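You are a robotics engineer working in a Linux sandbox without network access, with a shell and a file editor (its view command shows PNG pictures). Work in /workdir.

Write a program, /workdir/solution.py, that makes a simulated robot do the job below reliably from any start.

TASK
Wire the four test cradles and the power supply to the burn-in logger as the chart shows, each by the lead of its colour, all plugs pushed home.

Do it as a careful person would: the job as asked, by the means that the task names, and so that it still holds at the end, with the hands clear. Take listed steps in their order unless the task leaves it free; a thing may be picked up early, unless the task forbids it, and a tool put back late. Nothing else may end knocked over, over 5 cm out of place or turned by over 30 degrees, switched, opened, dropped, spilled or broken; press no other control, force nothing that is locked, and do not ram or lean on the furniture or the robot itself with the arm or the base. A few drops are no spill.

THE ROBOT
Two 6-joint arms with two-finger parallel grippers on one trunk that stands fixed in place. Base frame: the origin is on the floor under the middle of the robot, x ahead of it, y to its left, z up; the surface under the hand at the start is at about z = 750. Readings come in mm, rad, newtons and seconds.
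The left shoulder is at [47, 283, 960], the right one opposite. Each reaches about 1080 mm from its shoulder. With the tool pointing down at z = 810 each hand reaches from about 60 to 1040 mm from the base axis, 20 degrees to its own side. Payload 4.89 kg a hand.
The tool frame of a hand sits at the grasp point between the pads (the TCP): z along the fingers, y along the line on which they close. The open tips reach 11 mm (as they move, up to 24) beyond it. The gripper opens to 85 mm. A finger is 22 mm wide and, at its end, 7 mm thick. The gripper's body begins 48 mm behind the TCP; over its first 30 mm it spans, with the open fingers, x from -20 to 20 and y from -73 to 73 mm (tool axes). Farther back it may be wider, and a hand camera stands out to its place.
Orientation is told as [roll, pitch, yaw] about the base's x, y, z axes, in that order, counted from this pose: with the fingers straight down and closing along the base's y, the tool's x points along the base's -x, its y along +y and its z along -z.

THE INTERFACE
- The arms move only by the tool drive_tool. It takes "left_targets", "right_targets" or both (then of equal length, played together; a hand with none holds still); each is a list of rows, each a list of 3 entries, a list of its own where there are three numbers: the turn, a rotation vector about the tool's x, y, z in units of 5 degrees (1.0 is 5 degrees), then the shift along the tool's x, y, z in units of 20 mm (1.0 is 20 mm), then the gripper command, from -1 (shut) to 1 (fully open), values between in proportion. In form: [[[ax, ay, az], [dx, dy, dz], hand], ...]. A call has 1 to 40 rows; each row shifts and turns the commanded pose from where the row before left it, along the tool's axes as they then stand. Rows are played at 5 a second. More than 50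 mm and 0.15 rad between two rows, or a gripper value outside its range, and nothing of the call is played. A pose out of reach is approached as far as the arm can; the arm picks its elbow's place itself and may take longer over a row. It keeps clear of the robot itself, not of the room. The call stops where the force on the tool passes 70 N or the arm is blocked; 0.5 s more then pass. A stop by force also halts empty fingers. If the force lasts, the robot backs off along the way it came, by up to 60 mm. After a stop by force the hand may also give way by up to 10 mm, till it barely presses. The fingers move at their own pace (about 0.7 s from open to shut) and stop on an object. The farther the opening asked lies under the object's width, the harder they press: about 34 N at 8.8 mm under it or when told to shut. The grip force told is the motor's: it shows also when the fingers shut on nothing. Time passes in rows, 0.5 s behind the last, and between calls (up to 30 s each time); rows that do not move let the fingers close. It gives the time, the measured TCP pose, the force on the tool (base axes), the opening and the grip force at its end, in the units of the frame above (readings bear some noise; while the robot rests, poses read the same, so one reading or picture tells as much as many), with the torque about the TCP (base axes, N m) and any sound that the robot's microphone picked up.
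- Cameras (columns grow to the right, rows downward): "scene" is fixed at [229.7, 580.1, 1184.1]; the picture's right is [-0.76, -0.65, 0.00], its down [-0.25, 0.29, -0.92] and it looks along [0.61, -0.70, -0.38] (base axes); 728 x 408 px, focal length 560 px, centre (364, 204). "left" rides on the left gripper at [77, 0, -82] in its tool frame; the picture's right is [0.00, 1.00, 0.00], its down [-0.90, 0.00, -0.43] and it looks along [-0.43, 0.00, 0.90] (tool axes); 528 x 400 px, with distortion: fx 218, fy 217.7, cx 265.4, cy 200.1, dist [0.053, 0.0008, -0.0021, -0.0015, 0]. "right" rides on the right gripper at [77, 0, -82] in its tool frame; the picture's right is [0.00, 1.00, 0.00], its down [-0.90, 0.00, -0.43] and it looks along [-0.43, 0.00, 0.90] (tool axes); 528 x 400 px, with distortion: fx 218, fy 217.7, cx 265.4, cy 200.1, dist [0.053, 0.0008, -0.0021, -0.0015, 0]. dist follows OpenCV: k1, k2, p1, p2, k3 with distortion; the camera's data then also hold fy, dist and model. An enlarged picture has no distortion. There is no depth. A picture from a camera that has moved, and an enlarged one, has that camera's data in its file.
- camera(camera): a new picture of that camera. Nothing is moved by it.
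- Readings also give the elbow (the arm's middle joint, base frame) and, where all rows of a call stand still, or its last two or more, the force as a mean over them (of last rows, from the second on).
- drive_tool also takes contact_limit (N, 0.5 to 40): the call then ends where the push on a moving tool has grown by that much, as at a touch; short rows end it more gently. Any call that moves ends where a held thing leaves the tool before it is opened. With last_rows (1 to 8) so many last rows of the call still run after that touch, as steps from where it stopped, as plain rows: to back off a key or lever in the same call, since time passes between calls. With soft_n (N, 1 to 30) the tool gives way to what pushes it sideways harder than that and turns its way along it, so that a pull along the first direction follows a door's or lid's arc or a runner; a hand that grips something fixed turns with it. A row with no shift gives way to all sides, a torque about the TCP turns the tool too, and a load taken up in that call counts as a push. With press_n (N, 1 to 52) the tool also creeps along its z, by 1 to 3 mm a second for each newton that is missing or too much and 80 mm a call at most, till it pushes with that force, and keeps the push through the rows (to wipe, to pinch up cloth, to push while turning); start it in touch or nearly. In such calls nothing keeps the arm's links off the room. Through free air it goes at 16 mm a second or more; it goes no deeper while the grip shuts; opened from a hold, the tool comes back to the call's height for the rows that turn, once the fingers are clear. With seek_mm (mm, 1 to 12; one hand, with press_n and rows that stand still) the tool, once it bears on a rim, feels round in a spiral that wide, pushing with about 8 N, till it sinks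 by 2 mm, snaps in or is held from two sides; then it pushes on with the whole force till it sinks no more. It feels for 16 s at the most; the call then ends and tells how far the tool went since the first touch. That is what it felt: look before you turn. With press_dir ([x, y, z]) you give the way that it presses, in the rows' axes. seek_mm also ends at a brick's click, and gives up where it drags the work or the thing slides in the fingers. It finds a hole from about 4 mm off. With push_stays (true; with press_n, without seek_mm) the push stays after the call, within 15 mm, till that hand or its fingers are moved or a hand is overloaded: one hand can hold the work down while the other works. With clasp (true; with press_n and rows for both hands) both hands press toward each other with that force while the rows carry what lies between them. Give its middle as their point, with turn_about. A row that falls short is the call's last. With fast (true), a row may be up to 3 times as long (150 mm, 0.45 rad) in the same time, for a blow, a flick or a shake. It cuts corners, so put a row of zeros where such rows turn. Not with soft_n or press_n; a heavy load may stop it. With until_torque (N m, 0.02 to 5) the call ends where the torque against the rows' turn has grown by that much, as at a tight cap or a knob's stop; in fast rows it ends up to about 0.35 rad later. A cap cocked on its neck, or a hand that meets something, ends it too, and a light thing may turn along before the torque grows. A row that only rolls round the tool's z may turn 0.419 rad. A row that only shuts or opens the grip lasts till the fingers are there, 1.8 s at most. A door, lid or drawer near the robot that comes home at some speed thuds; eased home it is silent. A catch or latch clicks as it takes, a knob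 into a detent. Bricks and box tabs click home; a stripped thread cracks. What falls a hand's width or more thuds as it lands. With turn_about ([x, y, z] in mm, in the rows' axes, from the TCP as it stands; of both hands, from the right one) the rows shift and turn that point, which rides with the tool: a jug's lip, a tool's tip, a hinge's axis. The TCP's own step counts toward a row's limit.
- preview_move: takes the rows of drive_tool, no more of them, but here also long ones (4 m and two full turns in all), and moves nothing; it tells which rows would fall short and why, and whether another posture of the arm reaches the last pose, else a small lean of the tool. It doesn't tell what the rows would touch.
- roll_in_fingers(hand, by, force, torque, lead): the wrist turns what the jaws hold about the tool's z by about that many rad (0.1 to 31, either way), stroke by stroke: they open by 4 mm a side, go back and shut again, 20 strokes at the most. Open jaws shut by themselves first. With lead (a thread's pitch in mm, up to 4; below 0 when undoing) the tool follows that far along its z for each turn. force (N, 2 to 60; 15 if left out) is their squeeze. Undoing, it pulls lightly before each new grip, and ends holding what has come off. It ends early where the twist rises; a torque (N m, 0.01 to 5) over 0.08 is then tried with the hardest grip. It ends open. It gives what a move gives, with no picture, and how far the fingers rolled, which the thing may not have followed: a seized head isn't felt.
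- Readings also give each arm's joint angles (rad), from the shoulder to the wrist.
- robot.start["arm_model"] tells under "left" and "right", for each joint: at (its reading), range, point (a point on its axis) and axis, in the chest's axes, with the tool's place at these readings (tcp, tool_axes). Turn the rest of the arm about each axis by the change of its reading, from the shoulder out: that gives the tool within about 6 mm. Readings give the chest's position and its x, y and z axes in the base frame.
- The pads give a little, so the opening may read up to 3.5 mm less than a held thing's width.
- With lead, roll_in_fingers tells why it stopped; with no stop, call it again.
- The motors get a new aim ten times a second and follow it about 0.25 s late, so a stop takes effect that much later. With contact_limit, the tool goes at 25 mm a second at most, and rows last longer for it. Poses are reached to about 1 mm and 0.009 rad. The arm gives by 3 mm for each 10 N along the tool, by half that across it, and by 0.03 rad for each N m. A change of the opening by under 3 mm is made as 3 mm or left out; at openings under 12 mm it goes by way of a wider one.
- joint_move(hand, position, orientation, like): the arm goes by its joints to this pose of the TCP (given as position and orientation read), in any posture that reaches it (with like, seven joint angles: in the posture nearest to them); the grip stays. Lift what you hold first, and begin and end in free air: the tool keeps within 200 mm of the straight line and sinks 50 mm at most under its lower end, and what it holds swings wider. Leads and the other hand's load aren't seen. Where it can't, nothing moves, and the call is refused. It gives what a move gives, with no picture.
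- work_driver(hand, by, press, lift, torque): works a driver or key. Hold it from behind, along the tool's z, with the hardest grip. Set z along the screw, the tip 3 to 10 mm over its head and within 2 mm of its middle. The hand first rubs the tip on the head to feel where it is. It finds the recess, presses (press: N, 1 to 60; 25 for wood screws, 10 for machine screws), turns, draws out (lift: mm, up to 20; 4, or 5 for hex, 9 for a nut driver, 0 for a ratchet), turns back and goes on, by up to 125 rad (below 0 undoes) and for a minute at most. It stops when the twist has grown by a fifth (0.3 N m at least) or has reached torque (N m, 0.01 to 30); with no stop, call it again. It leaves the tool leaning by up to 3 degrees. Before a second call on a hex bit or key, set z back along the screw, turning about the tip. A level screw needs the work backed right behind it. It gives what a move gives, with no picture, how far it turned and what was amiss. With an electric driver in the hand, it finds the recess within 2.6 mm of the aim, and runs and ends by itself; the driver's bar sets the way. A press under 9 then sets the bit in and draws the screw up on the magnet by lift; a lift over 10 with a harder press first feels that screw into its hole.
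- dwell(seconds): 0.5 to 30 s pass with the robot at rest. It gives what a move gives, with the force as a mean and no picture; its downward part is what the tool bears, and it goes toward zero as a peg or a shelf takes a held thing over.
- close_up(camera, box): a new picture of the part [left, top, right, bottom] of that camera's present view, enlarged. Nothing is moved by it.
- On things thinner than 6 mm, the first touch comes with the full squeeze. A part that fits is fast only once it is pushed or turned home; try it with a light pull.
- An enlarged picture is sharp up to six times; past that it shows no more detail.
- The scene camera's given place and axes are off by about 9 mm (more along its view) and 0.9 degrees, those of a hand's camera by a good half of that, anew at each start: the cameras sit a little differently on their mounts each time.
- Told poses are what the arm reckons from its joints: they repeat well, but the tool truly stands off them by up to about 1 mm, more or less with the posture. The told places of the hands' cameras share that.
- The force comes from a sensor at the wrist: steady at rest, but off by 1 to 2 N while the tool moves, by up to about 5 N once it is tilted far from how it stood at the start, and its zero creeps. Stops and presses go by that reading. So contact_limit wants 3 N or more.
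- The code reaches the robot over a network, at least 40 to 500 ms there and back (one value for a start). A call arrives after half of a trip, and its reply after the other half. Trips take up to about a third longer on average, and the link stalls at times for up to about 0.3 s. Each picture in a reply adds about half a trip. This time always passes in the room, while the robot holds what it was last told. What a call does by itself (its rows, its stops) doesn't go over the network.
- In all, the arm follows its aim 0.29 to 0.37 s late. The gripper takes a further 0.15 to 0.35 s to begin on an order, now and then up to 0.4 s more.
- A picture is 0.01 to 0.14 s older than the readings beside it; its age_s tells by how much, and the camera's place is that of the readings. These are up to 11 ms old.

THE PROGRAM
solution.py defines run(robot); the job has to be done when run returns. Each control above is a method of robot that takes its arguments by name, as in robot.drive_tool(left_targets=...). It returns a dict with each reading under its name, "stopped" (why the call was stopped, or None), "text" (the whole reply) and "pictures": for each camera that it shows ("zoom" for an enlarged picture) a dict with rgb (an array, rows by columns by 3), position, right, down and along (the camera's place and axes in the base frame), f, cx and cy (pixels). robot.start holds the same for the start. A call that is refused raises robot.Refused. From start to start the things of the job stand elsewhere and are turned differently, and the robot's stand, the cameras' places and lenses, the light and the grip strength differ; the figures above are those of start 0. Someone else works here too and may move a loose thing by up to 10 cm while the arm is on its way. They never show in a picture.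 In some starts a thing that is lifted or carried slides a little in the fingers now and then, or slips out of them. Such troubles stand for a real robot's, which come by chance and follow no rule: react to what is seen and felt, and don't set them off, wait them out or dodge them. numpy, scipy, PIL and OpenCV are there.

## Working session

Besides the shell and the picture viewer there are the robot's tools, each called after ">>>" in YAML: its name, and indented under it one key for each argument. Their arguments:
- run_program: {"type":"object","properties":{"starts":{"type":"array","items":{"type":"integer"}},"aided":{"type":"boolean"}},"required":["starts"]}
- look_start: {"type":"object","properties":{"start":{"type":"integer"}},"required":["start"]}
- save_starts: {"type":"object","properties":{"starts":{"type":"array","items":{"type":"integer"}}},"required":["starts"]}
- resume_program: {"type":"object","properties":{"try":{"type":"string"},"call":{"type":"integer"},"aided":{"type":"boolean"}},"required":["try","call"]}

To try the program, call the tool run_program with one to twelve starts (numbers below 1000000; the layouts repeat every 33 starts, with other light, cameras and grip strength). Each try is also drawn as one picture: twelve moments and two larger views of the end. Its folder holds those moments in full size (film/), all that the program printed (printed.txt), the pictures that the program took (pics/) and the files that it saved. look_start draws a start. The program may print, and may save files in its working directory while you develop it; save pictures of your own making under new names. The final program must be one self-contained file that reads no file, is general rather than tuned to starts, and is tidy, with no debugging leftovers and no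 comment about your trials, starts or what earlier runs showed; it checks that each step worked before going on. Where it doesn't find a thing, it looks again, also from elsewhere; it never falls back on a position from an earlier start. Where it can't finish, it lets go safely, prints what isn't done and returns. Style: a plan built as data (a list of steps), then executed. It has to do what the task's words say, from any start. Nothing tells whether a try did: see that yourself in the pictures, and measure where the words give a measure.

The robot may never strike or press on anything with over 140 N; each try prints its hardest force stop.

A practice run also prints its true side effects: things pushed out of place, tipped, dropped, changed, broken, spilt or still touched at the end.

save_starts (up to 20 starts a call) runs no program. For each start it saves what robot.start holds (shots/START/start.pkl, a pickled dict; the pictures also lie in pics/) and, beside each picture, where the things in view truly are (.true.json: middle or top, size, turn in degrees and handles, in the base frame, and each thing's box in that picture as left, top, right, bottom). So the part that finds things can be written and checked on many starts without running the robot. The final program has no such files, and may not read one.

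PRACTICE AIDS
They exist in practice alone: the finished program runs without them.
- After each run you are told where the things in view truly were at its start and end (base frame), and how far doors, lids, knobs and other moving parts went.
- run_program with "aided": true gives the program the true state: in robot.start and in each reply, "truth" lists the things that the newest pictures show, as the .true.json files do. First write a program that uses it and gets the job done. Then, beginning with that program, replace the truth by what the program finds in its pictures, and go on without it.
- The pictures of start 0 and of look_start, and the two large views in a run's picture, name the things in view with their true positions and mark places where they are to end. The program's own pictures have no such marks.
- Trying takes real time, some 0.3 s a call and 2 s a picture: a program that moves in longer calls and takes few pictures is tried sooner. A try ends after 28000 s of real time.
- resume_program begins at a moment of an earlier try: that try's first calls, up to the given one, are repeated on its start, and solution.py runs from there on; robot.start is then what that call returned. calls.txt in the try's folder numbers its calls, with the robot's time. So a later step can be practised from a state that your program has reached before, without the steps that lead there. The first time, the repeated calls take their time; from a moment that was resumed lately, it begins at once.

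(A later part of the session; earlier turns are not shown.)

```bash
cd /workdir; cat src/30_bench.py src/40_row.py
```

```text
# ------------------------------------------------------------------------------ plugs and the bench

# Width and length of a plug's body, then length, width and height of its shell.
Kind = namedtuple("Kind", "name width length shell shell_width shell_height")
WIDE = Kind("wide", 17.0, 26.0, 9.0, 12.0, 4.5)
NARROW = Kind("narrow", 13.0, 25.0, 7.0, 8.3, 2.5)
ROUND = Kind("round", 11.0, 26.0, 10.0, 5.5, 5.5)
KINDS = (WIDE, NARROW, ROUND)
PLUG_HEIGHT = 9.0
RELIEF = 10.0
CORD = 4.0
CORD_LENGTH = 400.0

# A loose plug: at is the middle of its body's front face, yaw the way that its shell points, and
# width its breadth as it lies, which is less than its kind's if it stands on its edge.
Plug = namedtuple("Plug", "colour kind at yaw width fit")

# Logarithms of the ratios of red, green and blue between a coloured lead and the bench.
TINTS = {"red": (0.75, -0.31, -0.43), "yellow": (0.56, 0.31, -0.88), "blue": (-0.46, -0.02, 0.48)}
COLOURS = (*TINTS, "white", "black")


def ramp(value, low, high):
    return np.clip((value - low) / (high - low), 0.0, 1.0)


def placed(points, at, yaw):
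    """Points given as (ahead, to the left) of a place and heading, in the base frame."""
    return np.asarray(at)[..., :2] + np.asarray(points) @ np.array([heading(yaw), heading(yaw + 90)])


def disc(diameter):
    return cv2.getStructuringElement(cv2.MORPH_ELLIPSE, (diameter, diameter))


def bluishness(rgb):
    return np.log((rgb[..., 2] + 1) / (rgb[..., 0] + 1))


def bare_bench(rgb, seen):
    """The picture as it would look without the leads."""
    cast = bluishness(rgb)
    coloured = (abs(cast - np.median(cast[seen])) > 0.5).astype(np.uint8)
    plain = seen & (cv2.dilate(coloured, disc(5)) == 0)
    nearest = distance_transform_edt(~plain, return_distances=False, return_indices=True)
    mirrored = np.clip(2 * nearest - np.indices(seen.shape), 0, np.reshape(seen.shape, (2, 1, 1)) - 1)
    source = np.where(plain[tuple(mirrored)], mirrored, nearest)
    return cv2.medianBlur(rgb[tuple(source)].astype(np.uint8), 51).astype(np.float32)


def colour_likeness(rgb, background, close):
    """How much each pixel looks like the lead of each colour, from 0 to 1."""
    ratio = np.log(rgb + 8) - np.log(background + 8)
    light = ratio.mean(2)
    tint = ratio - light[..., None]
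    strength = np.linalg.norm(tint, axis=2) + 1e-6
    likeness = {}
    for colour, wanted in TINTS.items():
        size = np.linalg.norm(wanted)
        share = tint @ wanted / size
        likeness[colour] = ramp(share / size, 0.15, 0.8) * ramp(share / strength, 0.8, 0.9)
    plain = 1 - cv2.dilate(ramp(strength, 0.2, 0.35), disc(3))
    # Shadows keep the bench's bluish cast, which black and white plastic do not have.
    neutral = gaussian_filter((bluishness(background) - bluishness(rgb)) * (plain > 0.8), 0.6)
    likeness["white"] = plain * ramp(light, 0.1, 0.36) * ramp(neutral, -0.02, 0.06)
    black = ramp(neutral, 0.025, 0.08)
    if not close:
        taken = cv2.dilate(((plain < 0.5) | (likeness["white"] > 0.5)).astype(np.uint8), disc(3))
        streak = cv2.morphologyEx(np.where(taken, -1.0, light), cv2.MORPH_BLACKHAT, disc(11))
        black = np.maximum(ramp(neutral - 0.08 * light, 0.02, 0.08), ramp(streak, 0.2, 0.35))
    likeness["black"] = plain * ramp(-light, 0.08, 0.36) * black
    likeness["blend"] = ramp(strength, 0.2, 0.45) * (1 - np.maximum.reduce(list(likeness.values())))
    return likeness


class Bench:
    """A map of the bench in front of the boxes, seen from above, with cells of one millimetre."""

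    def __init__(self, face, middle):
        self.face = face
        self.corner = np.round([face - 300, middle - 560])
        self.cells = self.corner + np.indices((299, 1120)).transpose(1, 2, 0)
        shape = self.cells.shape[:2]
        self.likeness = {colour: np.zeros(shape, np.float32) for colour in (*COLOURS, "blend")}
        self.slant = np.full((*shape, 2), np.inf)
        self.top = np.zeros(shape, bool)

    def sample(self, layer, points):
        index = np.asarray(points - self.corner, np.float32)
        rows = index.reshape(-1, index.shape[-2], 2)[..., ::-1]
        values = cv2.remap(np.asarray(layer, np.float32), np.ascontiguousarray(rows), None, cv2.INTER_LINEAR)
        return values.reshape(index.shape[:-1])

    def add(self, shot, close=False):
        """Enter a shot where it looks down more steeply than the earlier ones, or everywhere."""
        points = np.dstack([self.cells, np.full(self.top.shape, BENCH_Z + PLUG_HEIGHT / 2)])
        rgb, seen = shot.rectified(points, smooth=True)
        seen &= shot.clear_of_fingers(points)
        if not seen.any():
            return
        part = tuple(slice(index.min(), index.max() + 1) for index in np.nonzero(seen))
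        rgb, seen = rgb[part], seen[part]
        background = bare_bench(rgb, seen)
        slant = (self.cells[part] - shot.eye[:2]) / (shot.eye[2] - BENCH_Z)
        use = seen & (close | (np.linalg.norm(slant, axis=2) < np.linalg.norm(self.slant[part], axis=2)))
        cast = bluishness(background)
        top = cast > np.percentile(cast[seen], 70) - 0.2
        self.slant[part][use], self.top[part][use] = slant[use], top[use]
        for colour, likeness in colour_likeness(rgb, background, close).items():
            self.likeness[colour][part][use] = likeness[use]

    def others(self, colour):
        return np.maximum.reduce([layer for name, layer in self.likeness.items() if name != colour])

    def fit_plug(self, colour, kind, middle, width):
        """The plug of this kind that best explains the map round a place."""
        own, others = self.likeness[colour], self.others(colour)
        slant = self.slant[tuple(np.round(middle - self.corner).astype(int))]
        best = (-np.inf, middle, 0.0)
        for shifts, turns in ((np.arange(-8, 8.1, 2), np.arange(0, 360, 10)),
                              (np.arange(-2, 2.1, 0.5), np.arange(-8, 8.1, 2)),
                              (np.arange(-0.6, 0.7, 0.2), np.arange(-2, 2.1, 0.5))):
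            places = best[1] + grid(shifts, shifts)
            for yaw in best[2] + turns:
                half_length = kind.length / 2 + 3 * abs(slant @ heading(yaw))
                half_width = width / 2 + 3 * abs(slant @ heading(yaw + 90))
                inside, outside, tail = (placed(points, places[:, None], yaw)
                                         for points in plug_template(half_length, half_width, colour != "white"))
                fit = ((self.sample(own, inside) + 0.4 * self.sample(others, inside)).mean(1) * 0.8
                       + (self.sample(own, tail) + 0.3 * self.sample(others, tail)).mean(1) * 0.2
                       - self.sample(own, outside).mean(1) * 0.8)
                best = max(best, (fit.max(), places[fit.argmax()], yaw), key=lambda entry: entry[0])
        fit, middle, yaw = best
        return Plug(colour, kind, middle + heading(yaw) * kind.length / 2, wrap(yaw), width, fit)

    def plug_at(self, colour, kind, middle):
        """The plug round a place, lying flat or, if that fits clearly worse, standing on its edge."""
        flat = self.fit_plug(colour, kind, middle, kind.width)
        if flat.fit > 0.75:
            return flat
        standing = self.fit_plug(colour, kind, middle, PLUG_HEIGHT)
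        return max(flat, standing._replace(fit=standing.fit - 0.1), key=lambda plug: plug.fit)

    def blobs(self, colour):
        """The places where a lead's colour is too thick for a cord, the thickest first."""
        inner = cv2.erode(self.top.astype(np.uint8), np.ones((1, 41)))
        thick = gaussian_filter(self.likeness[colour], 4.5) * inner
        peaks = np.argwhere((thick == cv2.dilate(thick, np.ones((25, 25)))) & (thick > 0.42))
        return [self.corner + peak for peak in sorted(peaks, key=lambda peak: -thick[tuple(peak)])[:6]]

    def find_plugs(self, colour, kinds):
        """The loose plugs of a lead, one for each of these kinds as far as they can be seen."""
        fits = [[self.plug_at(colour, kind, middle) for kind in kinds] for middle in self.blobs(colour)]
        if not fits:
            return []
        rows, columns = linear_sum_assignment([[-plug.fit for plug in row] for row in fits])
        return [fits[row][column] for row, column in zip(rows, columns) if fits[row][column].fit > 0.45]

    def cord_of(self, plug, length):
        """Places and headings along the cord behind a plug, as far as it can be followed."""
        own = gaussian_filter(self.likeness[plug.colour], 1.2) + 0.4 * self.others(plug.colour)
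        at, yaw, trail = placed([-plug.kind.length - RELIEF, 0], plug.at, plug.yaw), plug.yaw, []
        bends = np.arange(-24, 25, 4)
        for _ in range(int(length / 5)):
            ahead = np.array([at - np.outer(np.arange(2, 13, 2), heading(yaw + bend)) for bend in bends])
            support = self.sample(own, ahead).mean(1) - 0.002 * abs(bends)
            if support.max() < 0.3:
                break
            yaw += bends[support.argmax()]
            at = at - 5 * heading(yaw)
            trail.append((at, yaw))
        return trail

    def near(self, points, distance):
        """The cells that lie within a distance of a line through points."""
        mask = np.ones(self.top.shape, np.uint8)
        line = np.round((np.reshape(points, (-1, 2)) - self.corner)[:, ::-1]).astype(np.int32)
        cv2.polylines(mask, [np.vstack([line[:1], line])], False, 0)
        return cv2.distanceTransform(mask, cv2.DIST_L2, 5) <= distance

    def footprint(self, plug, margin):
        """The cells that a plug covers."""
        ahead, aside = np.moveaxis(placed(self.cells - plug.at, [0, 0], -plug.yaw), -1, 0)
        kind = plug.kind
        body = (ahead < margin) & (ahead > -kind.length - margin) & (abs(aside) < plug.width / 2 + margin)
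        return body | ((ahead < kind.shell + margin) & (ahead > -kind.length - RELIEF)
                       & (abs(aside) < np.where(ahead > 0, kind.shell_width / 2, 3.5) + margin))


def plug_template(half_length, half_width, shell_differs):
    """Points just inside a plug's body, just outside it and along its tail, from the body's middle."""
    def rim(margin):
        along, across = half_length + margin, half_width + margin
        shoulder = np.linspace(4.4, max(half_width - 1.5, 4.4), 3)
        parts = [grid(np.linspace(-1, 1, 9) * (half_length - 2.5), [-across, across]),
                 grid([-along], np.append(shoulder, -shoulder))]
        if margin < 0 or shell_differs:
            parts.append(grid([along], np.linspace(-1, 1, 5) * (half_width - 2)))
        return np.vstack(parts)
    return (np.vstack([rim(-0.8), rim(-2.5)]), np.vstack([rim(0.8), rim(2.5)]),
            grid(-half_length - np.arange(2, 18, 3), [-0.8, 0.8]))


# ---------------------------------------------------------------------------- sockets and the chart

SOCKET_COUNTS = {WIDE: 4, NARROW: 4, ROUND: 2}
SOCKET_PLAY = 1.4
BOX_HEIGHT = 57.0
SWATCH_COLUMNS = (180, 300)

# One socket in one shot: where it meets the boxes' front plane, and the label under it.
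Sighting = namedtuple("Sighting", "hand eye at kind label")


class Socket:
    """A socket with its label and its place as each arm reckons it."""

    def __init__(self, kind, label, places):
        self.kind, self.label, self.places = kind, label, places
        self.at = np.mean(list(places.values()), 0)

    def place(self, hand):
        return self.places.get(hand, self.at)


def ink(grey, size):
    """How much darker each pixel is than the ground round it, from 0 to 1."""
    grey = gaussian_filter(grey, 0.7)
    return 1 - grey / np.maximum(cv2.morphologyEx(grey, cv2.MORPH_CLOSE, np.ones((size, size))), 1)


def patches(mask):
    """The connected parts of a mask, each as (its mask, left, top, width, height, area)."""
    count, labels, stats, _ = cv2.connectedComponentsWithStats(mask.astype(np.uint8))
    return [(labels == k, *stats[k]) for k in range(1, count) if stats[k, 4] > 12]


def glyph(darkness):
    """A printed character, cut out and scaled so that its size and weight do not matter."""
    rows, columns = np.nonzero(darkness > 0.5 * darkness.max())
    cut = darkness[rows.min():rows.max() + 1, columns.min():columns.max() + 1]
    cut = gaussian_filter(cv2.resize(cut, (16, 20), interpolation=cv2.INTER_LINEAR), 0.8).ravel()
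    return (cut - cut.mean()) / (np.linalg.norm(cut - cut.mean()) + 1e-6)


def supply_front(shot):
    """The middle of the yellow power supply's lower front edge, or None."""
    cells = np.indices((250, 700)).transpose(1, 2, 0) * 2.0 + [600, -700]
    points = np.dstack([cells, np.full(cells.shape[:2], BENCH_Z)])
    rgb, seen = shot.rectified(points)
    yellow = seen & (bluishness(rgb) < -0.8) & (rgb[..., 1] > 0.65 * rgb[..., 0])
    yellow = cv2.morphologyEx(yellow.astype(np.uint8), cv2.MORPH_OPEN, np.ones((1, 3)))
    yellow = cv2.morphologyEx(yellow, cv2.MORPH_CLOSE, np.ones((5, 21)))
    found = patches(cv2.morphologyEx(yellow, cv2.MORPH_OPEN, np.ones((21, 21))))
    if not found:
        return None
    box = cells[max(found, key=lambda patch: patch[5])[0]]
    front = box[box[:, 0] < box[:, 0].min() + 7]
    return np.array([front[:, 0].min() - 2, front[:, 1].mean()])


def sight_sockets(hand, shot, face):
    """The sockets that a shot shows on the front plane."""
    cell = 1 / 3
    heights, sides = np.meshgrid(np.arange(BENCH_Z + BOX_HEIGHT, BENCH_Z, -cell),
                                 shot.eye[1] + np.arange(160, -160, -cell), indexing="ij")
    points = np.dstack([np.full(sides.shape, face), sides, heights])
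    rgb, seen = shot.rectified(points)
    darkness = ink(rgb.max(2), 33) * (cv2.erode(seen.astype(np.uint8), np.ones((1, 31))) > 0)
    sightings = []
    for mask, left, top, width, height, area in patches(darkness > 0.35):
        size = np.array([width, height]) * cell - SOCKET_PLAY
        kind = min(KINDS, key=lambda kind: abs(size - kind[4:]).sum())
        under = darkness[top + height + 9:top + height + 90, max(left + width // 2 - 30, 0):left + width // 2 + 30]
        if (abs(size - kind[4:]).max() < 1.8 and area > 0.7 * width * height
                and (under > 0.35).sum() * cell ** 2 > 40):
            weight = cv2.dilate(mask.astype(np.uint8), disc(5)) * ramp(darkness / darkness[mask].mean(), 0.3, 0.8)
            at = np.tensordot(weight, points, 2) / weight.sum()
            sightings.append(Sighting(hand, shot.eye, at, kind, glyph(under)))
    return sightings


def triangulate(groups):
    """The places of sockets that lie on one level line across the bench, from their sightings."""
    def misses(values):
        out = []
        for side, group in zip(values[2:], groups):
            for seen in group:
                ray = seen.at - seen.eye
                out.append(np.cross([values[0], side, values[1]] - seen.eye, ray / np.linalg.norm(ray)))
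        return np.ravel(out)

    first = groups[0][0].at
    values = least_squares(misses, [first[0], first[2], *(group[0].at[1] for group in groups)],
                           loss="soft_l1", f_scale=0.5).x
    return [np.array([values[0], side, values[1]]) for side in values[2:]]


def gather_sockets(sightings):
    """Sockets from left to right, each from the sightings that agree on it."""
    level = np.median([seen.at[2] for seen in sightings])
    groups = []
    for seen in sorted(sightings, key=lambda seen: -seen.at[1]):
        if abs(seen.at[2] - level) < 8:
            if not groups or groups[-1][-1].at[1] - seen.at[1] > 15:
                groups.append([])
            groups[-1].append(seen)
    places = [{} for _ in groups]
    for hand in {seen.hand for group in groups for seen in group}:
        own = {k: [seen for seen in group if seen.hand is hand] for k, group in enumerate(groups)}
        own = {k: group for k, group in own.items() if group}
        if any(len(group) > 1 for group in own.values()):
            for k, place in zip(own, triangulate(list(own.values()))):
                places[k][hand] = place
    return [Socket(max(KINDS, key=[seen.kind for seen in group].count),
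                   np.mean([seen.label for seen in group], 0), place)
            for group, place in zip(groups, places) if place]


def straightened_chart(shot):
    """The chart, with its column of swatches made upright and put at SWATCH_COLUMNS; or None."""
    rgb = np.ascontiguousarray(shot.rgb[::-1, ::-1])
    smooth = cv2.GaussianBlur(rgb, (0, 0), 0.8)
    vivid = (smooth.min(2) < 0.6 * smooth.max(2) - 8).astype(np.uint8)
    bars = [(mask, left, width) for mask, left, _, width, height, area
            in patches(cv2.morphologyEx(vivid, cv2.MORPH_CLOSE, np.ones((1, 91))))
            if width > 40 and 3 < width / height < 10 and area > 0.6 * width * height]
    swatches = max(([mask for mask, start, length in bars if abs(start - left) + abs(length - width) < 0.3 * width]
                    for _, left, width in bars), key=len, default=[])
    if len(swatches) < 2:
        return None
    mask = np.any(swatches, 0)
    rows = np.nonzero(mask.sum(1) > 40)[0]
    left, right = (np.polyval(theilslopes(ends, rows)[:2], np.arange(len(rgb)))[:, None]
                   for ends in (mask[rows].argmax(1), mask.shape[1] - mask[rows, ::-1].argmax(1)))
    first, last = SWATCH_COLUMNS
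    columns = left + (right - left) * (np.arange(first + last) - first) / (last - first)
    pixels = np.dstack([columns, np.indices(columns.shape)[0]]).astype(np.float32)
    chart = cv2.remap(rgb, pixels, None, cv2.INTER_LINEAR, borderMode=cv2.BORDER_REPLICATE)
    return (chart + 8) / (np.median(chart[rows, first - 9:first - 4], (0, 1)) + 8)


def chart_lines(chart):
    """The chart's lines: the colour of each one's swatch and the characters that end its two texts."""
    first, last = SWATCH_COLUMNS
    darkness = ink(chart.mean(2), 25)
    darkness /= np.percentile(darkness[chart[:, first + 5].min(1) < 0.5, last + 10:last + 100], 95)
    letters = sorted(patches(darkness > 0.5), key=lambda patch: patch[1])
    lines = []
    for source, left, top, width, height, _ in letters:
        band = slice(top, top + height)
        gaps = darkness[band, np.r_[first - 12:first - 3, last + 4:last + 13]].max(0) < 0.5
        if not (first - 28 < left + width < first - 9 and 6 < height < 30 and gaps.sum() > 10):
            continue
        target, edge = None, last + 10
        for mask, start, high, length, tall, _ in letters:
            if last + 6 < start < edge + 13 and top < high + tall / 2 < top + height + 2 and 0.5 < tall / height < 1.5:
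                target, edge = mask, start + length
        if edge > last + 60:
            swatch = np.median(chart[band, first + 3:first + 12], (0, 1))
            lines.append((np.log(swatch), *(glyph(darkness * cv2.dilate(mask.astype(np.uint8), disc(3)))
                                            for mask in (source, target))))
    return lines


def read_chart(shot, sockets):
    """The two sockets that each colour of lead is to join, or None if the chart cannot be read."""
    chart = straightened_chart(shot)
    lines = [] if chart is None else chart_lines(chart)
    if len(lines) != len(COLOURS):
        return None
    swatches, sources, inputs = (np.array(column) for column in zip(*lines))
    inks = np.vstack([np.array(list(TINTS.values())) - 0.45, np.zeros(3), np.full(3, -1.2)])
    colours = [COLOURS[k] for k in linear_sum_assignment(np.linalg.norm(swatches[:, None] - inks, axis=2))[1]]
    wiring = {colour: [] for colour in colours}
    for kind, characters in ((NARROW, sources), (WIDE, inputs)):
        choice = [socket for socket in sockets if socket.kind is kind]
        match = characters @ np.array([socket.label for socket in choice]).T
        for line, k in zip(*linear_sum_assignment(-match)):
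            if match[line, k] < 0.45:
                return None
            wiring[colours[line]].append(choice[k])
    if sorted(map(len, wiring.values())) != [0, 2, 2, 2, 2]:
        return None
    supply = [socket for socket in sockets if socket.kind is ROUND]
    return {colour: ends or supply for colour, ends in wiring.items()}
```

```bash
cd /workdir; cat src/50_grips.py src/60_held.py
```

```text
# ------------------------------------------------------------------------------------------- grips

# The outer outline of a finger: how far it stands beyond the pad's face, how far above the tip.
FINGER_OUTLINE = [(0, 0), (2.3, 0), (4.7, 0), (7, 0), (7, 5), (10.5, 6.5), (14.5, 8), (15, 14), (15, 20), (15, 27),
                  (15, 33), (19, 37), (23, 40), (27, 43), (32, 44), (37, 51), (41, 60), (46, 73), (52, 85)]
BEST_PITCH = -15.0
CARRY_Z = BENCH_Z + 58.0

# A way to take a lead, with the finger tips at a height over the bench. A firm grip can push the plug home.
Grip = namedtuple("Grip", "hand pose opening width height firm cost")


@functools.lru_cache(maxsize=None)
def gripper_points(opening, width):
    """Points on the gripper, and on the way of its closing fingers, in the tool frame."""
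    tip = finger_length(width)
    outline = [(opening / 2 + out, up) for out, up in FINGER_OUTLINE]
    outline += [(half, 0) for half in np.arange(width / 2 + 2.5, opening / 2, 1.5)]
    points = [(x, side * half, tip - up) for half, up in outline for side in (1, -1) for x in np.linspace(-11, 11, 7)]
    points += [(x, y, tip - up) for up, half_x, half_y in ((45, 19.5, 20), (70, 21, 40), (100, 37.5, 40))
               for x, y in grid([-half_x, half_x], [-half_y, 0, half_y])]
    points += [CAMERA_EYE + (x, y, 25) for x, y in grid([-25, 0, 25], [-25, 0, 25])]
    return np.array(points)


def gripping_pose(hand, at, yaw, opening, width, roll, pitch, height):
    """The pose with the finger tips astride a place and their lowest corner at a height over the bench."""
    tips = np.array([0, 0, finger_length(width)])
    sunk = (opening / 2 + 7) * abs(math.sin(math.radians(roll))) + 11 * abs(math.sin(math.radians(pitch)))
    return Pose.putting(tips, np.append(at, BENCH_Z + height + sunk), roll, pitch, hand.wrist_yaw(at, yaw))


def regripped(grip, opening, roll, height, aside=0.0):
    """The pose of a grip with another opening, lean and height, moved sideways to the left."""
    _, pitch, yaw = grip.pose.angles
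    at = placed([0, aside], grip.pose.world([0, 0, finger_length(grip.width)]), yaw)
    return gripping_pose(grip.hand, at, yaw, opening, grip.width, roll, pitch, height)


def body_grips(hand, plug):
    """Grips on the plug's body: square ones, then raised, leaning and reversed ones."""
    width = plug.width
    styles = [(0, pitch, 0, abs(pitch - BEST_PITCH) / 8) for pitch in (BEST_PITCH, -22, -8, 0)]
    styles += [(0, pitch, CORD + 0.6, 4.5 - pitch / 8) for pitch in (0, -6)]
    styles += [(side * roll, 0, 0, cost) for side in (1, -1)
               for roll, cost in ((6, 4.2), (10, 5), (13, 5.6), (15, 6), (17, 8), (19, 11))]
    for (roll, pitch, height, cost), play, back, aside, flip in itertools.product(
            styles, (9, 6.5, 4.5), (14.5, 17, 9, 22, 3), (0, 1.5, -1.5), (0, 180)):
        upper_tip = (width + play + 7) * abs(math.sin(math.radians(roll)))
        if upper_tip > 7.5 or abs(aside) > play / 2 - 1.7 or (flip and pitch not in (0, BEST_PITCH)):
            continue
        pose = gripping_pose(hand, placed([-back, aside], plug.at, plug.yaw), plug.yaw + flip,
                             width + play, width, roll, pitch, height)
        yield Grip(hand, pose, width + play, width, height, not flip and 14 < back < 20,
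                   cost + (9 - play) / 2.5 + abs(back - 14.5) / 4 + abs(aside) / 3 + flip / 360)


def cord_grips(hand, trail):
    """Grips on the cord, the nearer to the plug the better."""
    for (k, (at, yaw)), roll, play, flip in itertools.product(enumerate(trail[:-2]), (0, 7, -7), (10, 7), (0, 180)):
        pose = gripping_pose(hand, at, yaw + flip, CORD + play, CORD, roll, 0, 0)
        yield Grip(hand, pose, CORD + play, CORD, 0, False, 7 + k / 3 + abs(roll) / 4 + (10 - play) / 3 + flip / 360)


def room_for(grip, bench, heights):
    """How far the gripper stays above all that is in its way, at the grip and a little beside it."""
    points = grip.pose.world(gripper_points(grip.opening, grip.width))
    return [(points[:, 2] - BENCH_Z - bench.sample(layer, points[:, :2])).min() for layer in heights]


def moved(pose, plug, at, yaw):
    """The pose that brings a plug, held at that pose, to another place and heading."""
    change = yaw - plug.yaw
    place = placed(pose.at[:2] - plug.at, at, change)
    return Pose(np.append(place, pose.at[2]), *(pose.angles + [0, 0, change]))


# -------------------------------------------------------------------------- the plug in the fingers

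EDGE_RADIUS = 1.5


class Hold(namedtuple("Hold", "front pitch")):
    """The middle of the plug's front face in the tool frame, and the tool's pitch that keeps it level."""

    def pose(self, at):
        return Pose.putting(self.front, at, pitch=self.pitch)

    def points(self, offsets):
        """Points given from the front face (ahead, to the left, up), in the tool frame."""
        return self.front + np.asarray(offsets) @ turn(pitch=self.pitch) @ TOOL_DOWN

    def slid(self, up, tilt):
        """The hold after the plug has risen between the pads and tipped its nose up."""
        pivot = self.points([-14, 0, up])
        tipped = Hold(pivot, self.pitch + tilt)
        return tipped._replace(front=tipped.points([14, 0, 0]))


def plug_height(plug):
    return PLUG_HEIGHT + plug.kind.width - plug.width


def expected_hold(pose, plug, bench_z=BENCH_Z):
    """How a plug that lies on the bench comes to sit in fingers that close at this pose."""
    front = (np.append(plug.at, bench_z + plug_height(plug) / 2) - pose.at) @ pose.axes
    across = np.append(heading(pose.angles[2] + 90), 0.0) @ pose.axes
    return Hold(front - across * front[1] / across[1], pose.angles[1])


def standing_out(rgb, colour):
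    """A measure that is higher on a lead of this colour than on the grey things behind it."""
    light = np.log(rgb + 10)
    if colour in TINTS:
        return np.clip((light - light.mean(-1, keepdims=True)) @ TINTS[colour] / np.sum(np.square(TINTS[colour])), 0, 0.7)
    return light.mean(-1) * (1 if colour == "white" else -1)


def outline_rows(shot, plug, hold):
    """The picture's rows that bound a held plug's body, at its rear and at its front."""
    corners = grid([-EDGE_RADIUS, EDGE_RADIUS - plug.kind.length], np.array([-1, 1]) * (plug_height(plug) / 2 - EDGE_RADIUS))
    points = hold.points(np.insert(corners, 1, 0, axis=1))
    rows, rim = shot.project(points)[:, 1], EDGE_RADIUS * shot.f / ((points - shot.eye) @ shot.axes[:, 2])
    return (rows - rim).min(), (rows + rim).max()


def seen_hold(hand, plug, hold):
    """The hold that fits the plug's outline in a picture of the fingers, starting from an expected one."""
    shot = Shot(hand.picture([198, 190, 330, 290]), hand.eye, hand.eye_axes)
    layer = gaussian_filter(standing_out(shot.rgb, plug.colour), 1.0)
    rows = np.arange(len(layer), dtype=float)
    ends = hold.points([[0, 0, 0], [-plug.kind.length, 0, 0]])
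    middle = np.polyval(np.polyfit(*shot.project(ends).T[::-1], 1), rows)
    scale = shot.f / ((ends.mean(0) - shot.eye) @ shot.axes[:, 2])

    def edges(offsets, sign):
        columns = middle[:, None] + scale * offsets
        values = map_coordinates(layer, np.broadcast_arrays(rows[:, None], columns), order=1, mode="nearest")
        rise = np.pad(np.median(sign * (values[6:] - values[:-6]), 1), 3)
        return 19 * gaussian_filter(np.clip(rise, 0, 0.2) * (rise == maximum_filter(rise, 9)), 1.5)

    shoulder = np.linspace(max(plug.width / 2 - 3.5, 3.2), plug.width / 2 - 1.2, 5)
    rear = (edges(shoulder, 1) + edges(-shoulder, 1)) / 2
    front = edges(np.linspace(-1, 1, 15) * (plug.width / 2 - 1.5), -1)

    def fit(slide):
        first, last = outline_rows(shot, plug, hold.slid(*slide))
        return (math.sqrt(np.interp(first, rows, rear)) + math.sqrt(np.interp(last, rows, front))
                - abs(slide) @ [0.06, 0.02])

    return hold.slid(*max(grid(np.arange(-5, 11, 0.25), np.arange(-40, 21, 1.0)), key=fit))
```

```bash
cd /workdir; cat src/70_job.py
```

```text
# ----------------------------------------------------------------------------------------- the job

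# Push the plug of the lead of this colour home in this socket.
Step = namedtuple("Step", "colour socket")
TUG = 6.0


class Job:
    """What is known of the room, and the actions that the steps are made of."""

    def __init__(self, rig):
        self.rig = rig
        self.sockets, self.done = [], []
        self.face = self.middle = self.bench = None
        self.plugs = {}
        self.idle_force = np.zeros(3)

    # ----- looking

    def hover(self, hand, eye, pitches=(0, -12, -24, -36)):
        """The pose that puts the hand's camera at a place, as upright as the arm's reach allows."""
        poses = [Pose.putting(hand.eye, np.array(eye, float), pitch=pitch) for pitch in pitches]
        return next((pose for pose in poses if hand.spare_reach(pose) > 25), poses[-1])

    def make_room(self, hand, *places):
        """Have the other hand draw back towards the robot unless it is well clear of these places."""
        other = self.rig.other(hand)
        nearest = max(other.side * place[1] for place in places)
        if other.aim.at[0] > 450 and (other.side * other.aim.at[1] < nearest + 420 or other.aim.at[2] < BENCH_Z + 200):
            other.move(Pose([430, other.side * 340, 1040]))

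    def go(self, hand, *way):
        """Move a hand through free air, if need be by way of a place nearer to its shoulder."""
        self.make_room(hand, *(pose.at for pose in way))
        if hand.move(*way):
            return
        inward = np.append(70 * heading(bearing(hand.shoulder - hand.aim.at)), 0.0)
        if not hand.move(hand.aim.shifted(inward), way[0].shifted(inward), *way):
            raise Trouble(f"the {hand.name} arm was held up on its way")

    def find_supply(self):
        left = self.rig.hands[0]
        for x, y in ((720, 230), (780, 330), (660, 120), (760, 0)):
            left.asked_gap = FULL_GAP
            self.go(left, Pose([x, y, 1070]))
            front = supply_front(left.shot([0, 0, 528, 400]))
            if front is not None:
                return front
        raise Trouble("the power supply was not found")

    def find_sockets(self):
        """Look along the boxes from above and from low in front, starting at the supply."""
        face, start = self.find_supply()
        for shift in (0, 35, -35):
            sightings = []
            for along, back, up, pitch in ((-20, 130, 190, -25), (-150, 185, 125, -50), (-280, 130, 190, -25)):
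                sides = dict(zip(self.rig.hands, start + shift + along - np.array([0, 370])))
                for hand in sides:
                    hand.asked_gap = FULL_GAP
                self.rig.move({hand: [self.hover(hand, [face - back, y, BENCH_Z + up], [pitch, pitch - 12])]
                               for hand, y in sides.items()})
                for hand, y in sides.items():
                    shot = hand.look([[face, y + dy, BENCH_Z + dz] for dy, dz in grid([-150, 150], [5, BOX_HEIGHT])])
                    sightings += sight_sockets(hand, shot, face)
            self.sockets = gather_sockets(sightings) if sightings else []
            if self.sockets:
                face = np.mean([socket.at[0] for socket in self.sockets])
            if Counter(socket.kind for socket in self.sockets) == SOCKET_COUNTS:
                self.face, self.middle = face, (self.sockets[0].at[1] + self.sockets[-1].at[1]) / 2
                return
        raise Trouble("the ten sockets were not all found")

    def read_wiring(self):
        logger = np.mean([socket.at[1] for socket in self.sockets if socket.kind is WIDE])
        hand = self.rig.hands[int(logger < 0)]
        for back, aside, up, half in ((170, 0, 170, 175), (130, 25, 170, 175), (210, -30, 200, 250), (150, -40, 190, 190)):
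            self.go(hand, self.hover(hand, [self.face - back, logger + aside, BENCH_Z + up], [-68]))
            board = [[self.face + 160, logger + dy, BENCH_Z + dz] for dy, dz in grid([-half, half], [50, 210])]
            wiring = read_chart(hand.look(board), self.sockets)
            if wiring:
                return wiring
        raise Trouble("the chart could not be read")

    def enter(self, shot, close=False):
        """Add a shot to the map, leaving out the plugs that are in their sockets."""
        self.bench.add(shot, close)
        for colour, socket in self.done:
            ends = np.array([socket.at - [socket.kind.length + 4, 0, 0], socket.at])
            shadows = shot.eye + (ends - shot.eye) * (shot.eye[2] - BENCH_Z - 4) / (shot.eye[2] - socket.at[2])
            self.bench.likeness[colour][self.bench.near(shadows[:, :2], socket.kind.width / 2 + 5)] = 0

    def survey(self, plan):
        """Map the bench with both hands and find the plugs that the plan still needs."""
        for hand in self.rig.hands:
            hand.asked_gap = FULL_GAP
        self.rig.move({hand: [self.hover(hand, [self.face - 175, self.middle + hand.side * 215, BENCH_Z + 370])]
                       for hand in self.rig.hands})
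        self.bench = Bench(self.face, self.middle)
        for hand in self.rig.hands:
            self.enter(hand.look([[self.face - back, self.middle + hand.side * out, BENCH_Z]
                                  for back, out in grid([0, 275], [-10, 460])]))
        self.match_plugs(plan)

    def match_plugs(self, plan):
        """Find in the map the plug for each step."""
        self.plugs = {}
        for colour in COLOURS:
            steps = [step for step in plan if step.colour == colour]
            plugs = self.bench.find_plugs(colour, [step.socket.kind for step in steps]) if steps else []
            cost = [[np.sum((plug.at - step.socket.at[:2]) ** 2) + 1e9 * (plug.kind is not step.socket.kind)
                     for step in steps] for plug in plugs]
            if plugs:
                self.plugs.update({steps[k]: plugs[j] for j, k in zip(*linear_sum_assignment(cost))})

    def look_down(self, hand, place, corners):
        """Map the bench between some corners afresh, from close above a place."""
        poses = [Pose.putting(hand.eye, np.array([min(place[0] - 25 + 3.5 * pitch, self.face - 50), place[1],
                                                  BENCH_Z + 225 + pitch]), pitch=pitch) for pitch in (0, -10, -20, -28)]
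        hand.asked_gap = FULL_GAP
        self.go(hand, next((pose for pose in poses if hand.spare_reach(pose) > 30), poses[-1]))
        self.enter(hand.look([[x, y, BENCH_Z] for x, y in corners]), close=True)

    def search(self, plan, shift):
        """Go over the bench from close by, for plugs that the survey did not show."""
        for out in (330, 110, -110, -330):
            place = np.array([self.face - 130, self.middle + out + shift])
            self.look_down(self.rig.hands[int(place[1] < 0)], place, place + grid([-110, 130], [-150, 150]))
        self.match_plugs(plan)

    def look_closely(self, hand, plug, kinds):
        """The plug as it is seen from just above it."""
        middle = placed([-plug.kind.length / 2, 0], plug.at, plug.yaw)
        self.look_down(hand, middle, placed([-30, 0], middle, plug.yaw) + grid([-70, 70], [-95, 95]))
        fits = [self.bench.plug_at(plug.colour, kind, blob) for blob in self.bench.blobs(plug.colour)
                for kind in kinds if np.linalg.norm(blob - middle) < 40]
        best = max(fits, key=lambda fit: fit.fit + 0.08 * (fit.kind is plug.kind), default=None)
        if best is None or best.fit < 0.5:
            raise Trouble("the plug is not where it was")
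        return best

    # ----- choosing

    def heights(self, plug, trail=(), cords=True):
        """How high things stand on the bench, but for a plug and a stretch of its cord."""
        bench = self.bench
        own = bench.footprint(plug, 2.3)
        if len(trail):
            own |= bench.near([at for at, _ in trail], CORD / 2 + 2.3)
        loose = np.zeros(own.shape, np.float32)
        for colour, likeness in bench.likeness.items():
            there = gaussian_filter(likeness, 0.8) > 0.5
            height = np.full(own.shape, CORD)
            across = there & bench.footprint(plug, -1.5)
            if colour != plug.colour and colour in COLOURS and across.sum() > 20:
                height[bench.near(bench.cells[across].mean(0), 25)] = PLUG_HEIGHT + CORD
            for step in self.done:
                if step.colour == colour:
                    away = np.linalg.norm(bench.cells - step.socket.at[:2] + [36, 0], axis=2)
                    height = np.maximum(height, 44 * ramp(-away, -100, -15))
            loose = np.maximum(loose, height * there * cords)
        thick = cv2.morphologyEx((~own & (loose > 0)).astype(np.uint8), cv2.MORPH_OPEN, disc(9))
        loose = np.maximum(loose, thick * PLUG_HEIGHT)
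        for other in self.plugs.values():
            if other.colour != plug.colour:
                loose = np.maximum(loose, bench.footprint(other, 0) * PLUG_HEIGHT)
        heights = np.pad(loose * ~own, ((0, 220), (0, 0))).astype(np.float32)
        beyond = bench.corner[0] + np.arange(len(heights))[:, None] - self.face
        sides = bench.cells[0, :, 1]
        heights[(beyond >= 0) & (sides < self.sockets[0].at[1] + 45) & (sides > self.sockets[-1].at[1] - 55)] = BOX_HEIGHT
        for socket in self.sockets:
            aside = abs(sides - socket.at[1])
            if socket.kind is NARROW:
                heights[(beyond > 8) & (aside < 50)] = 105
            if any(step.socket is socket for step in self.done):
                heights[(beyond > -40) & (beyond < 0) & (aside < socket.kind.width / 2 + 3)] = socket.at[2] - BENCH_Z + 8
        heights[beyond.ravel() > 80] = 300
        return heights, cv2.dilate(heights, disc(5))

    def reaches(self, hand, hold, socket):
        return hand.spare_reach(hold.pose(socket.place(hand) + [8, 0, 0])) > 12

    def best_grip(self, plug, socket, tried):
        """The best way to take a plug: a grip that can push it home, else one that can move it."""
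        def style(grip):
            return grip.firm, grip.width, grip.height, *np.round(grip.pose.angles[:2])

        def rated(grip):
            far = grip.hand.side * (socket.at[1] if grip.firm else plug.at[1]) < 0
            return grip._replace(cost=grip.cost + 0.7 * far + 8 * (not grip.firm) + 3 * used[style(grip)])

        def best_of(grips, heights, extra):
            best = None
            for grip in sorted(map(rated, grips), key=lambda grip: grip.cost):
                if best and best.cost <= grip.cost + extra:
                    break
                spare = min(grip.hand.spare_reach(grip.pose.shifted(UP * up)) for up in (0, 70))
                if spare < 10 or (grip.firm and not self.reaches(grip.hand, expected_hold(grip.pose, plug), socket)):
                    continue
                exact, wide = room_for(grip, self.bench, heights)
                cost = grip.cost + extra + 2 * (wide < -0.1) + 1.5 * (spare < 35)
                if exact >= -0.1 and (best is None or cost < best.cost):
                    best = grip._replace(cost=cost)
            return best

        used = Counter(map(style, tried))
        body = [grip for hand in self.rig.hands for grip in body_grips(hand, plug)]
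        body += [grip._replace(firm=False) for grip in body if grip.firm]
        best = best_of(body, self.heights(plug), 0)
        if best is None or best.cost > 15:
            trail = self.bench.cord_of(plug, 200)
            cord = [grip for hand in self.rig.hands for grip in cord_grips(hand, trail)]
            choice = [best, best_of(cord, self.heights(plug, trail), 0),
                      best_of(body, self.heights(plug, cords=False), 22)]
            best = min(filter(None, choice), key=lambda grip: grip.cost, default=None)
        return best

    def free_spot(self, grip, plug, socket):
        """The pose that lays a plug down where it can be taken by an arm that reaches its socket.

        A cord that is pushed buckles and twists its plug over, so spots that pull it are preferred.
        """
        bench = self.bench
        own = (bench.likeness[plug.colour] > 0.2) & bench.near(plug.at, 90)
        blocked = (self.heights(plug)[0][:len(own)] > 0) & ~own | ~bench.top
        room = cv2.distanceTransform((~blocked).astype(np.uint8), cv2.DIST_L2, 5)
        places = bench.cells[50:245:6, 110:-110:6].reshape(-1, 2)
        middle, anchor = placed([[-plug.kind.length / 2, 0], [-150, 0]], plug.at, plug.yaw)
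        distance, taut = (np.linalg.norm(places - point, axis=1) for point in (middle, anchor))
        cost = 6 * np.maximum(30 - bench.sample(room, places), 0) + distance / 4 + 100 * (distance < 20)
        cost += np.linalg.norm(places - socket.at[:2], axis=1) / 10 + 0.6 * np.maximum(135 - taut, 0)
        for other in self.plugs.values():
            if other.colour == plug.colour and np.linalg.norm(other.at - plug.at) > 40:
                cost += np.maximum(np.linalg.norm(places - other.at, axis=1) - CORD_LENGTH - 40, 0) / 4
        for step in self.done:
            span = np.linalg.norm(places - step.socket.at[:2], axis=1)
            cost += 2 * np.maximum(100 - span, 0) + (step.colour == plug.colour) * 5 * np.maximum(span - 360, 0)
        for k in np.argsort(cost)[:2000]:
            along = plug.yaw + np.clip(wrap(bearing(places[k] - anchor) - plug.yaw), -60, 60)
            for yaw in along - np.sign(along) * np.array([0, 40, 80]):
                laid = plug._replace(at=places[k] + heading(yaw) * plug.kind.length / 2, yaw=yaw)
                pose = moved(grip.pose, plug, laid.at, yaw)
                retakes = (next(body_grips(hand, laid)) for hand in self.rig.hands)
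                if (grip.hand.spare_reach(pose.shifted(UP * 60)) > 15 and any(
                        again.hand.spare_reach(again.pose.shifted(UP * 70)) > 20
                        and self.reaches(again.hand, expected_hold(again.pose, laid), socket) for again in retakes)):
                    return pose
        raise Trouble("there is no free spot for the plug")

    def urgency(self, step, tried):
        """Leads near the boxes and easy grips come first, and last what would come to lie over another plug.

        A lead's narrow end goes before its wide one, which is less easily twisted over by the cord.
        """
        if step not in self.plugs:
            return -100.0
        plug, mouth = self.plugs[step], step.socket.at[:2]
        ends = [other for other in self.plugs.values() if other.colour == plug.colour]
        distance = self.face - max(end.at[0] for end in ends)
        grip = self.best_grip(plug, step.socket, tried)
        effort = (grip.cost if grip else 40) + 10 * (plug.kind is WIDE and len(ends) > 1)
        others = np.array([other.at for key, other in self.plugs.items() if key != step] + [self.bench.corner])
        way = np.sign(mouth[1] - plug.at[1]) if abs(mouth[1] - plug.at[1]) > 150 else 0
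        way = way or -np.sign(heading(plug.yaw)[1])
        strand = mouth + np.array([[-10, 0], [-55, 0], [-80, 40 * way], [-90, 110 * way]])
        covered, buried = (self.bench.sample(self.bench.near(line, 40), others).sum() for line in (strand, strand[:2]))
        return -distance / 50 - effort / 8 - 0.6 * covered - 3 * buried

    # ----- acting

    def take(self, grip):
        """Close the fingers on the lead; gives the bench's height as the arm reckons it."""
        hand, roll = grip.hand, grip.pose.angles[0]
        hand.asked_gap = grip.opening
        back = np.array([max(grip.pose.at[0] - self.face + 60, 0), 0, 0])
        high = [grip.pose.shifted(UP * up - back) for up in (110, 90, 70)]
        self.go(hand, next((pose for pose in high if hand.spare_reach(pose) > 15), high[-1]),
                grip.pose.shifted(UP * (55 if grip.pose.at[0] > self.face - 70 else 20)))
        self.idle_force = hand.force
        for up, step in ((6, 45), (0 if grip.height else -0.8 - abs(roll) / 15, 2)):
            self.feel(hand, grip.pose.shifted(UP * up), step, 2.0)
        short = hand.pose.at[2] - grip.pose.at[2]
        if short + grip.height > (1.5 if grip.width == CORD else 5.8):
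            raise Trouble("the fingers met something on their way down")
        ground = short if short < 2 and not grip.height and (hand.force - self.idle_force)[2] > 1.5 else 0.0
        if abs(roll) > 11:
            # Fingers that lean this far would pop the plug out: draw it aside and straighten up first.
            opening, side = grip.width + 2, -np.sign(roll)
            hand.grip(opening)
            way = [regripped(grip, opening, lean, short, side * aside) for lean, aside in ((roll, 0), (roll / 2, 17))]
            hand.move(*way, step=3, contact_limit=15)
        hand.grip(0.0)
        return BENCH_Z + ground

    def feel(self, hand, goal, step, steady):
        """Move towards a pose until a lasting force is felt; tells whether it was reached."""
        for _ in range(4):
            gap = hand.gap
            if hand.move(goal, step=step, contact_limit=TUG):
                return True
            if hand.gap < gap - 1.5 or np.linalg.norm(hand.force - self.idle_force) > steady:
                break
        return False

    def carry(self, hand, *way):
        width = hand.gap
        for goal in way:
            if not self.feel(hand, goal, 45, TUG - 1.5):
                raise Trouble("the plug was held back" if hand.gap > min(width, PLUG_HEIGHT) - 1.5 else "the plug slipped out")

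    def lifted(self, pose):
        """The way up to carrying height and clear of the boxes."""
        up = Pose([*pose.at[:2], CARRY_Z + finger_length(PLUG_HEIGHT)], *pose.angles)
        return [up] + [up.shifted([self.face - 70 - up.at[0], 0, 0])] * int(up.at[0] > self.face - 70)

    def release(self, hand, play=6.0):
        hand.grip(min(hand.gap + play, FULL_GAP))
        hand.move(hand.aim.shifted(UP * 25), contact_limit=8)
        hand.move(hand.aim.shifted([min(self.face - 60 - hand.aim.at[0], 0), 0, 70]))

    def topple(self, grip, plug, first_side):
        """Tip over a plug that stands on its edge; tells whether there was room for that."""
        hand, opening = grip.hand, PLUG_HEIGHT + 10
        level = grip._replace(pose=Pose.putting([0, 0, finger_length(grip.width)], grip.pose.world(
            [0, 0, finger_length(grip.width)]), yaw=grip.pose.angles[2]), opening=opening)
        heights = self.heights(plug, cords=False)
        for side in (first_side, -first_side):
            way = [regripped(level, PLUG_HEIGHT, side * lean, height, -side * aside)
                   for lean, height, aside in ((0, 7.5, 0), (25, 4.5, 4), (50, 3.5, 8))]
            away = way[-1].shifted(-30 * way[-1].axes[:, 2])
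            if (min(hand.spare_reach(pose) for pose in (*way, away)) > 10
                    and min(room_for(level._replace(pose=pose), self.bench, heights)[0] for pose in way) > -3):
                hand.grip(opening)
                self.feel(hand, way[0], 3, 3.0)
                hand.grip(0.0)
                hand.move(*way[1:], step=3, contact_limit=10)
                hand.grip(opening)
                hand.move(hand.aim.shifted([*(away.at - way[-1].at)[:2], 8]), step=3, contact_limit=10)
                hand.move(hand.aim.shifted(UP * 70), contact_limit=10)
                hand.move(Pose(hand.aim.at + UP * 40, yaw=hand.aim.angles[2]))
                return True
        return False

    def put_down(self, grip, plug, socket):
        """Carry a held plug to a free spot and leave it there."""
        hand, spot = grip.hand, self.free_spot(grip, plug, socket)
        if abs(spot.angles[0]) > 11:
            spot = regripped(grip._replace(pose=spot), grip.width + 2, spot.angles[0] / 2, 0)
        self.make_room(hand, hand.aim.at, spot.at)
        self.carry(hand, *self.lifted(hand.aim), self.lifted(spot)[0])
        for up, step in ((10, 45), (0.7, 2.5)):
            self.feel(hand, spot.shifted(UP * up), step, 2.0)
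        self.release(hand)

    def push_home(self, hand, plug, expected, socket):
        """Push the held plug into its socket; tells whether it snapped home."""
        kind, mouth = socket.kind, socket.place(hand)
        heard, hold = len(self.rig.sounds), expected

        def at(gap):
            return hold.pose(mouth - [gap, 0, 0])

        def gap():
            return mouth[0] - hand.pose.world(hold.front)[0]

        def home():
            if gap() < kind.shell - 2.5 and not snapped():
                hand.move(hand.aim.shifted([14, 0, 0]), step=2, contact_limit=25)
            return snapped()

        def snapped():
            return any("snap" in sound for sound in self.rig.sounds[heard:]) and gap() < 5

        for look, seek in ((False, 0), (True, 4), (False, 6), (True, 6)):
            hold = seen_hold(hand, plug, expected) if look else expected
            if not -32 < hold.pitch < 6:
                continue
            hand.move(at(kind.shell + 7), at(kind.shell + 2), step=3)
            hand.move(at(-7), step=2, contact_limit=20 if seek else 15)
            if home():
                return True
            if seek:
                hand.move(at(kind.shell + 1.5), step=4)
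                self.rig.drive({hand: hand.still(10)}, press_n=25, seek_mm=seek, press_dir=hand.aim.axes[0].tolist())
                hand.aim = hand.pose
                if home():
                    return True
            hand.move(hand.aim.shifted([gap() - kind.shell - 7, 0, 0]), step=4)
            if hand.gap < plug.width - 2:
                raise Trouble("the plug slipped out")
        return False

    def plug_in(self, hand, plug, hold, socket):
        """Carry a held plug to its socket and push it home; tells whether that worked."""
        mouth = socket.place(hand)
        self.make_room(hand, hand.aim.at, mouth)
        way = self.lifted(hand.aim)
        ready = hold.pose(np.append(mouth[:2] - [60, 0], CARRY_Z))
        if (ready.at - way[-1].at)[:2] @ heading(plug.yaw) < -40:
            # Turning first lets the cord follow in a loop instead of buckling.
            turned = Pose(way[-1].at + 0.2 * (ready.at - way[-1].at), *(0.8 * ready.angles + 0.2 * way[-1].angles))
            if hand.spare_reach(turned) > 10:
                way.append(turned)
        self.carry(hand, *way, ready, hold.pose(mouth - [30, 0, -4]), hold.pose(mouth - [plug.kind.shell + 7, 0, 0]))
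        if not self.push_home(hand, plug, hold, socket):
            self.carry(hand, hand.aim.shifted([-25, 0, 8]))
            return False
        hand.move(hand.aim.shifted([-0.1 * abs(hand.force[0]), 0, 0]))
        self.release(hand)
        return True

    def let_go(self):
        """Lay down what a hand holds and lift both hands clear."""
        for hand in self.rig.hands:
            pose = hand.aim = hand.pose
            if hand.asked_gap == 0 and hand.gap > 1.5 and pose.at[2] > BENCH_Z + 40:
                self.feel(hand, pose.shifted([min(self.face - 100 - pose.at[0], 0), 0, 0]), 45, TUG)
                self.feel(hand, hand.aim.shifted(UP * (BENCH_Z + 28 - hand.aim.at[2])), 4, TUG)
            if pose.at[2] < BENCH_Z + 120:
                self.release(hand)

    def attempt(self, step, plan, tried):
        """Work on a step's plug; gives the step that got done, or None if the plug was only moved."""
        if step not in self.plugs:
            self.search(plan, 55 * (len(tried) % 3 - 1))
        if step not in self.plugs:
            raise Trouble("the plug was not found")
        ends = {other.socket.kind: other for other in (*plan, step) if other.colour == step.colour}
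        plug = self.plugs[step]
        grip = self.best_grip(plug, step.socket, tried)
        plug = self.look_closely(grip.hand if grip else self.rig.hands[int(plug.at[1] < 0)], plug, list(ends))
        step = ends[plug.kind]
        grip = self.best_grip(plug, step.socket, tried)
        if grip is None:
            raise Trouble("there is no room for the fingers")
        tried.append(grip)
        hand, kind = grip.hand, plug.kind
        bench_z = self.take(grip)
        if hand.gap < (1.5 if grip.width == CORD else PLUG_HEIGHT - 1.5):
            raise Trouble("the fingers missed the plug")
        on_edge = grip.width != CORD and hand.gap < PLUG_HEIGHT + 1
        if on_edge and kind is not ROUND:
            if self.topple(grip, plug, (-1) ** len(tried)):
                return None
        elif grip.firm and (on_edge or abs(hand.gap - kind.width) < 1):
            plug = plug._replace(width=PLUG_HEIGHT if on_edge else kind.width)
            if self.plug_in(hand, plug, expected_hold(hand.pose, plug, bench_z), step.socket):
                return step
            self.put_down(grip, plug, step.socket)
            raise Trouble("the plug did not go in")
        self.put_down(grip, plug, step.socket)
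        return None

    def execute(self, plan):
        """Work off the steps. One that fails waits for the others and is then tried another way."""
        tried, failures = defaultdict(list), Counter()
        moved_last = None
        while plan and min(failures[step] for step in plan) < 7:
            self.survey(plan)
            step = max(plan, key=lambda step: self.urgency(step, tried[step]) - failures[step] + 10 * (step == moved_last))
            moved_last = None
            try:
                done = self.attempt(step, plan, tried[step])
            except Trouble:
                failures[step] += 1
                self.let_go()
                continue
            if done:
                plan.remove(done)
                self.done.append(done)
            else:
                failures[step] += 0.5
                moved_last = step if failures[step] < 2 else None


def run(robot):
    job = Job(Rig(robot))
    calibrate_cameras(job.rig)
    job.find_sockets()
    plan = [Step(colour, socket) for colour, ends in job.read_wiring().items() for socket in ends]
    job.execute(plan)
    job.survey(plan)
    for step in plan:
        print(f"not done: the {step.socket.kind.name} {step.colour} plug is not in its socket")
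```

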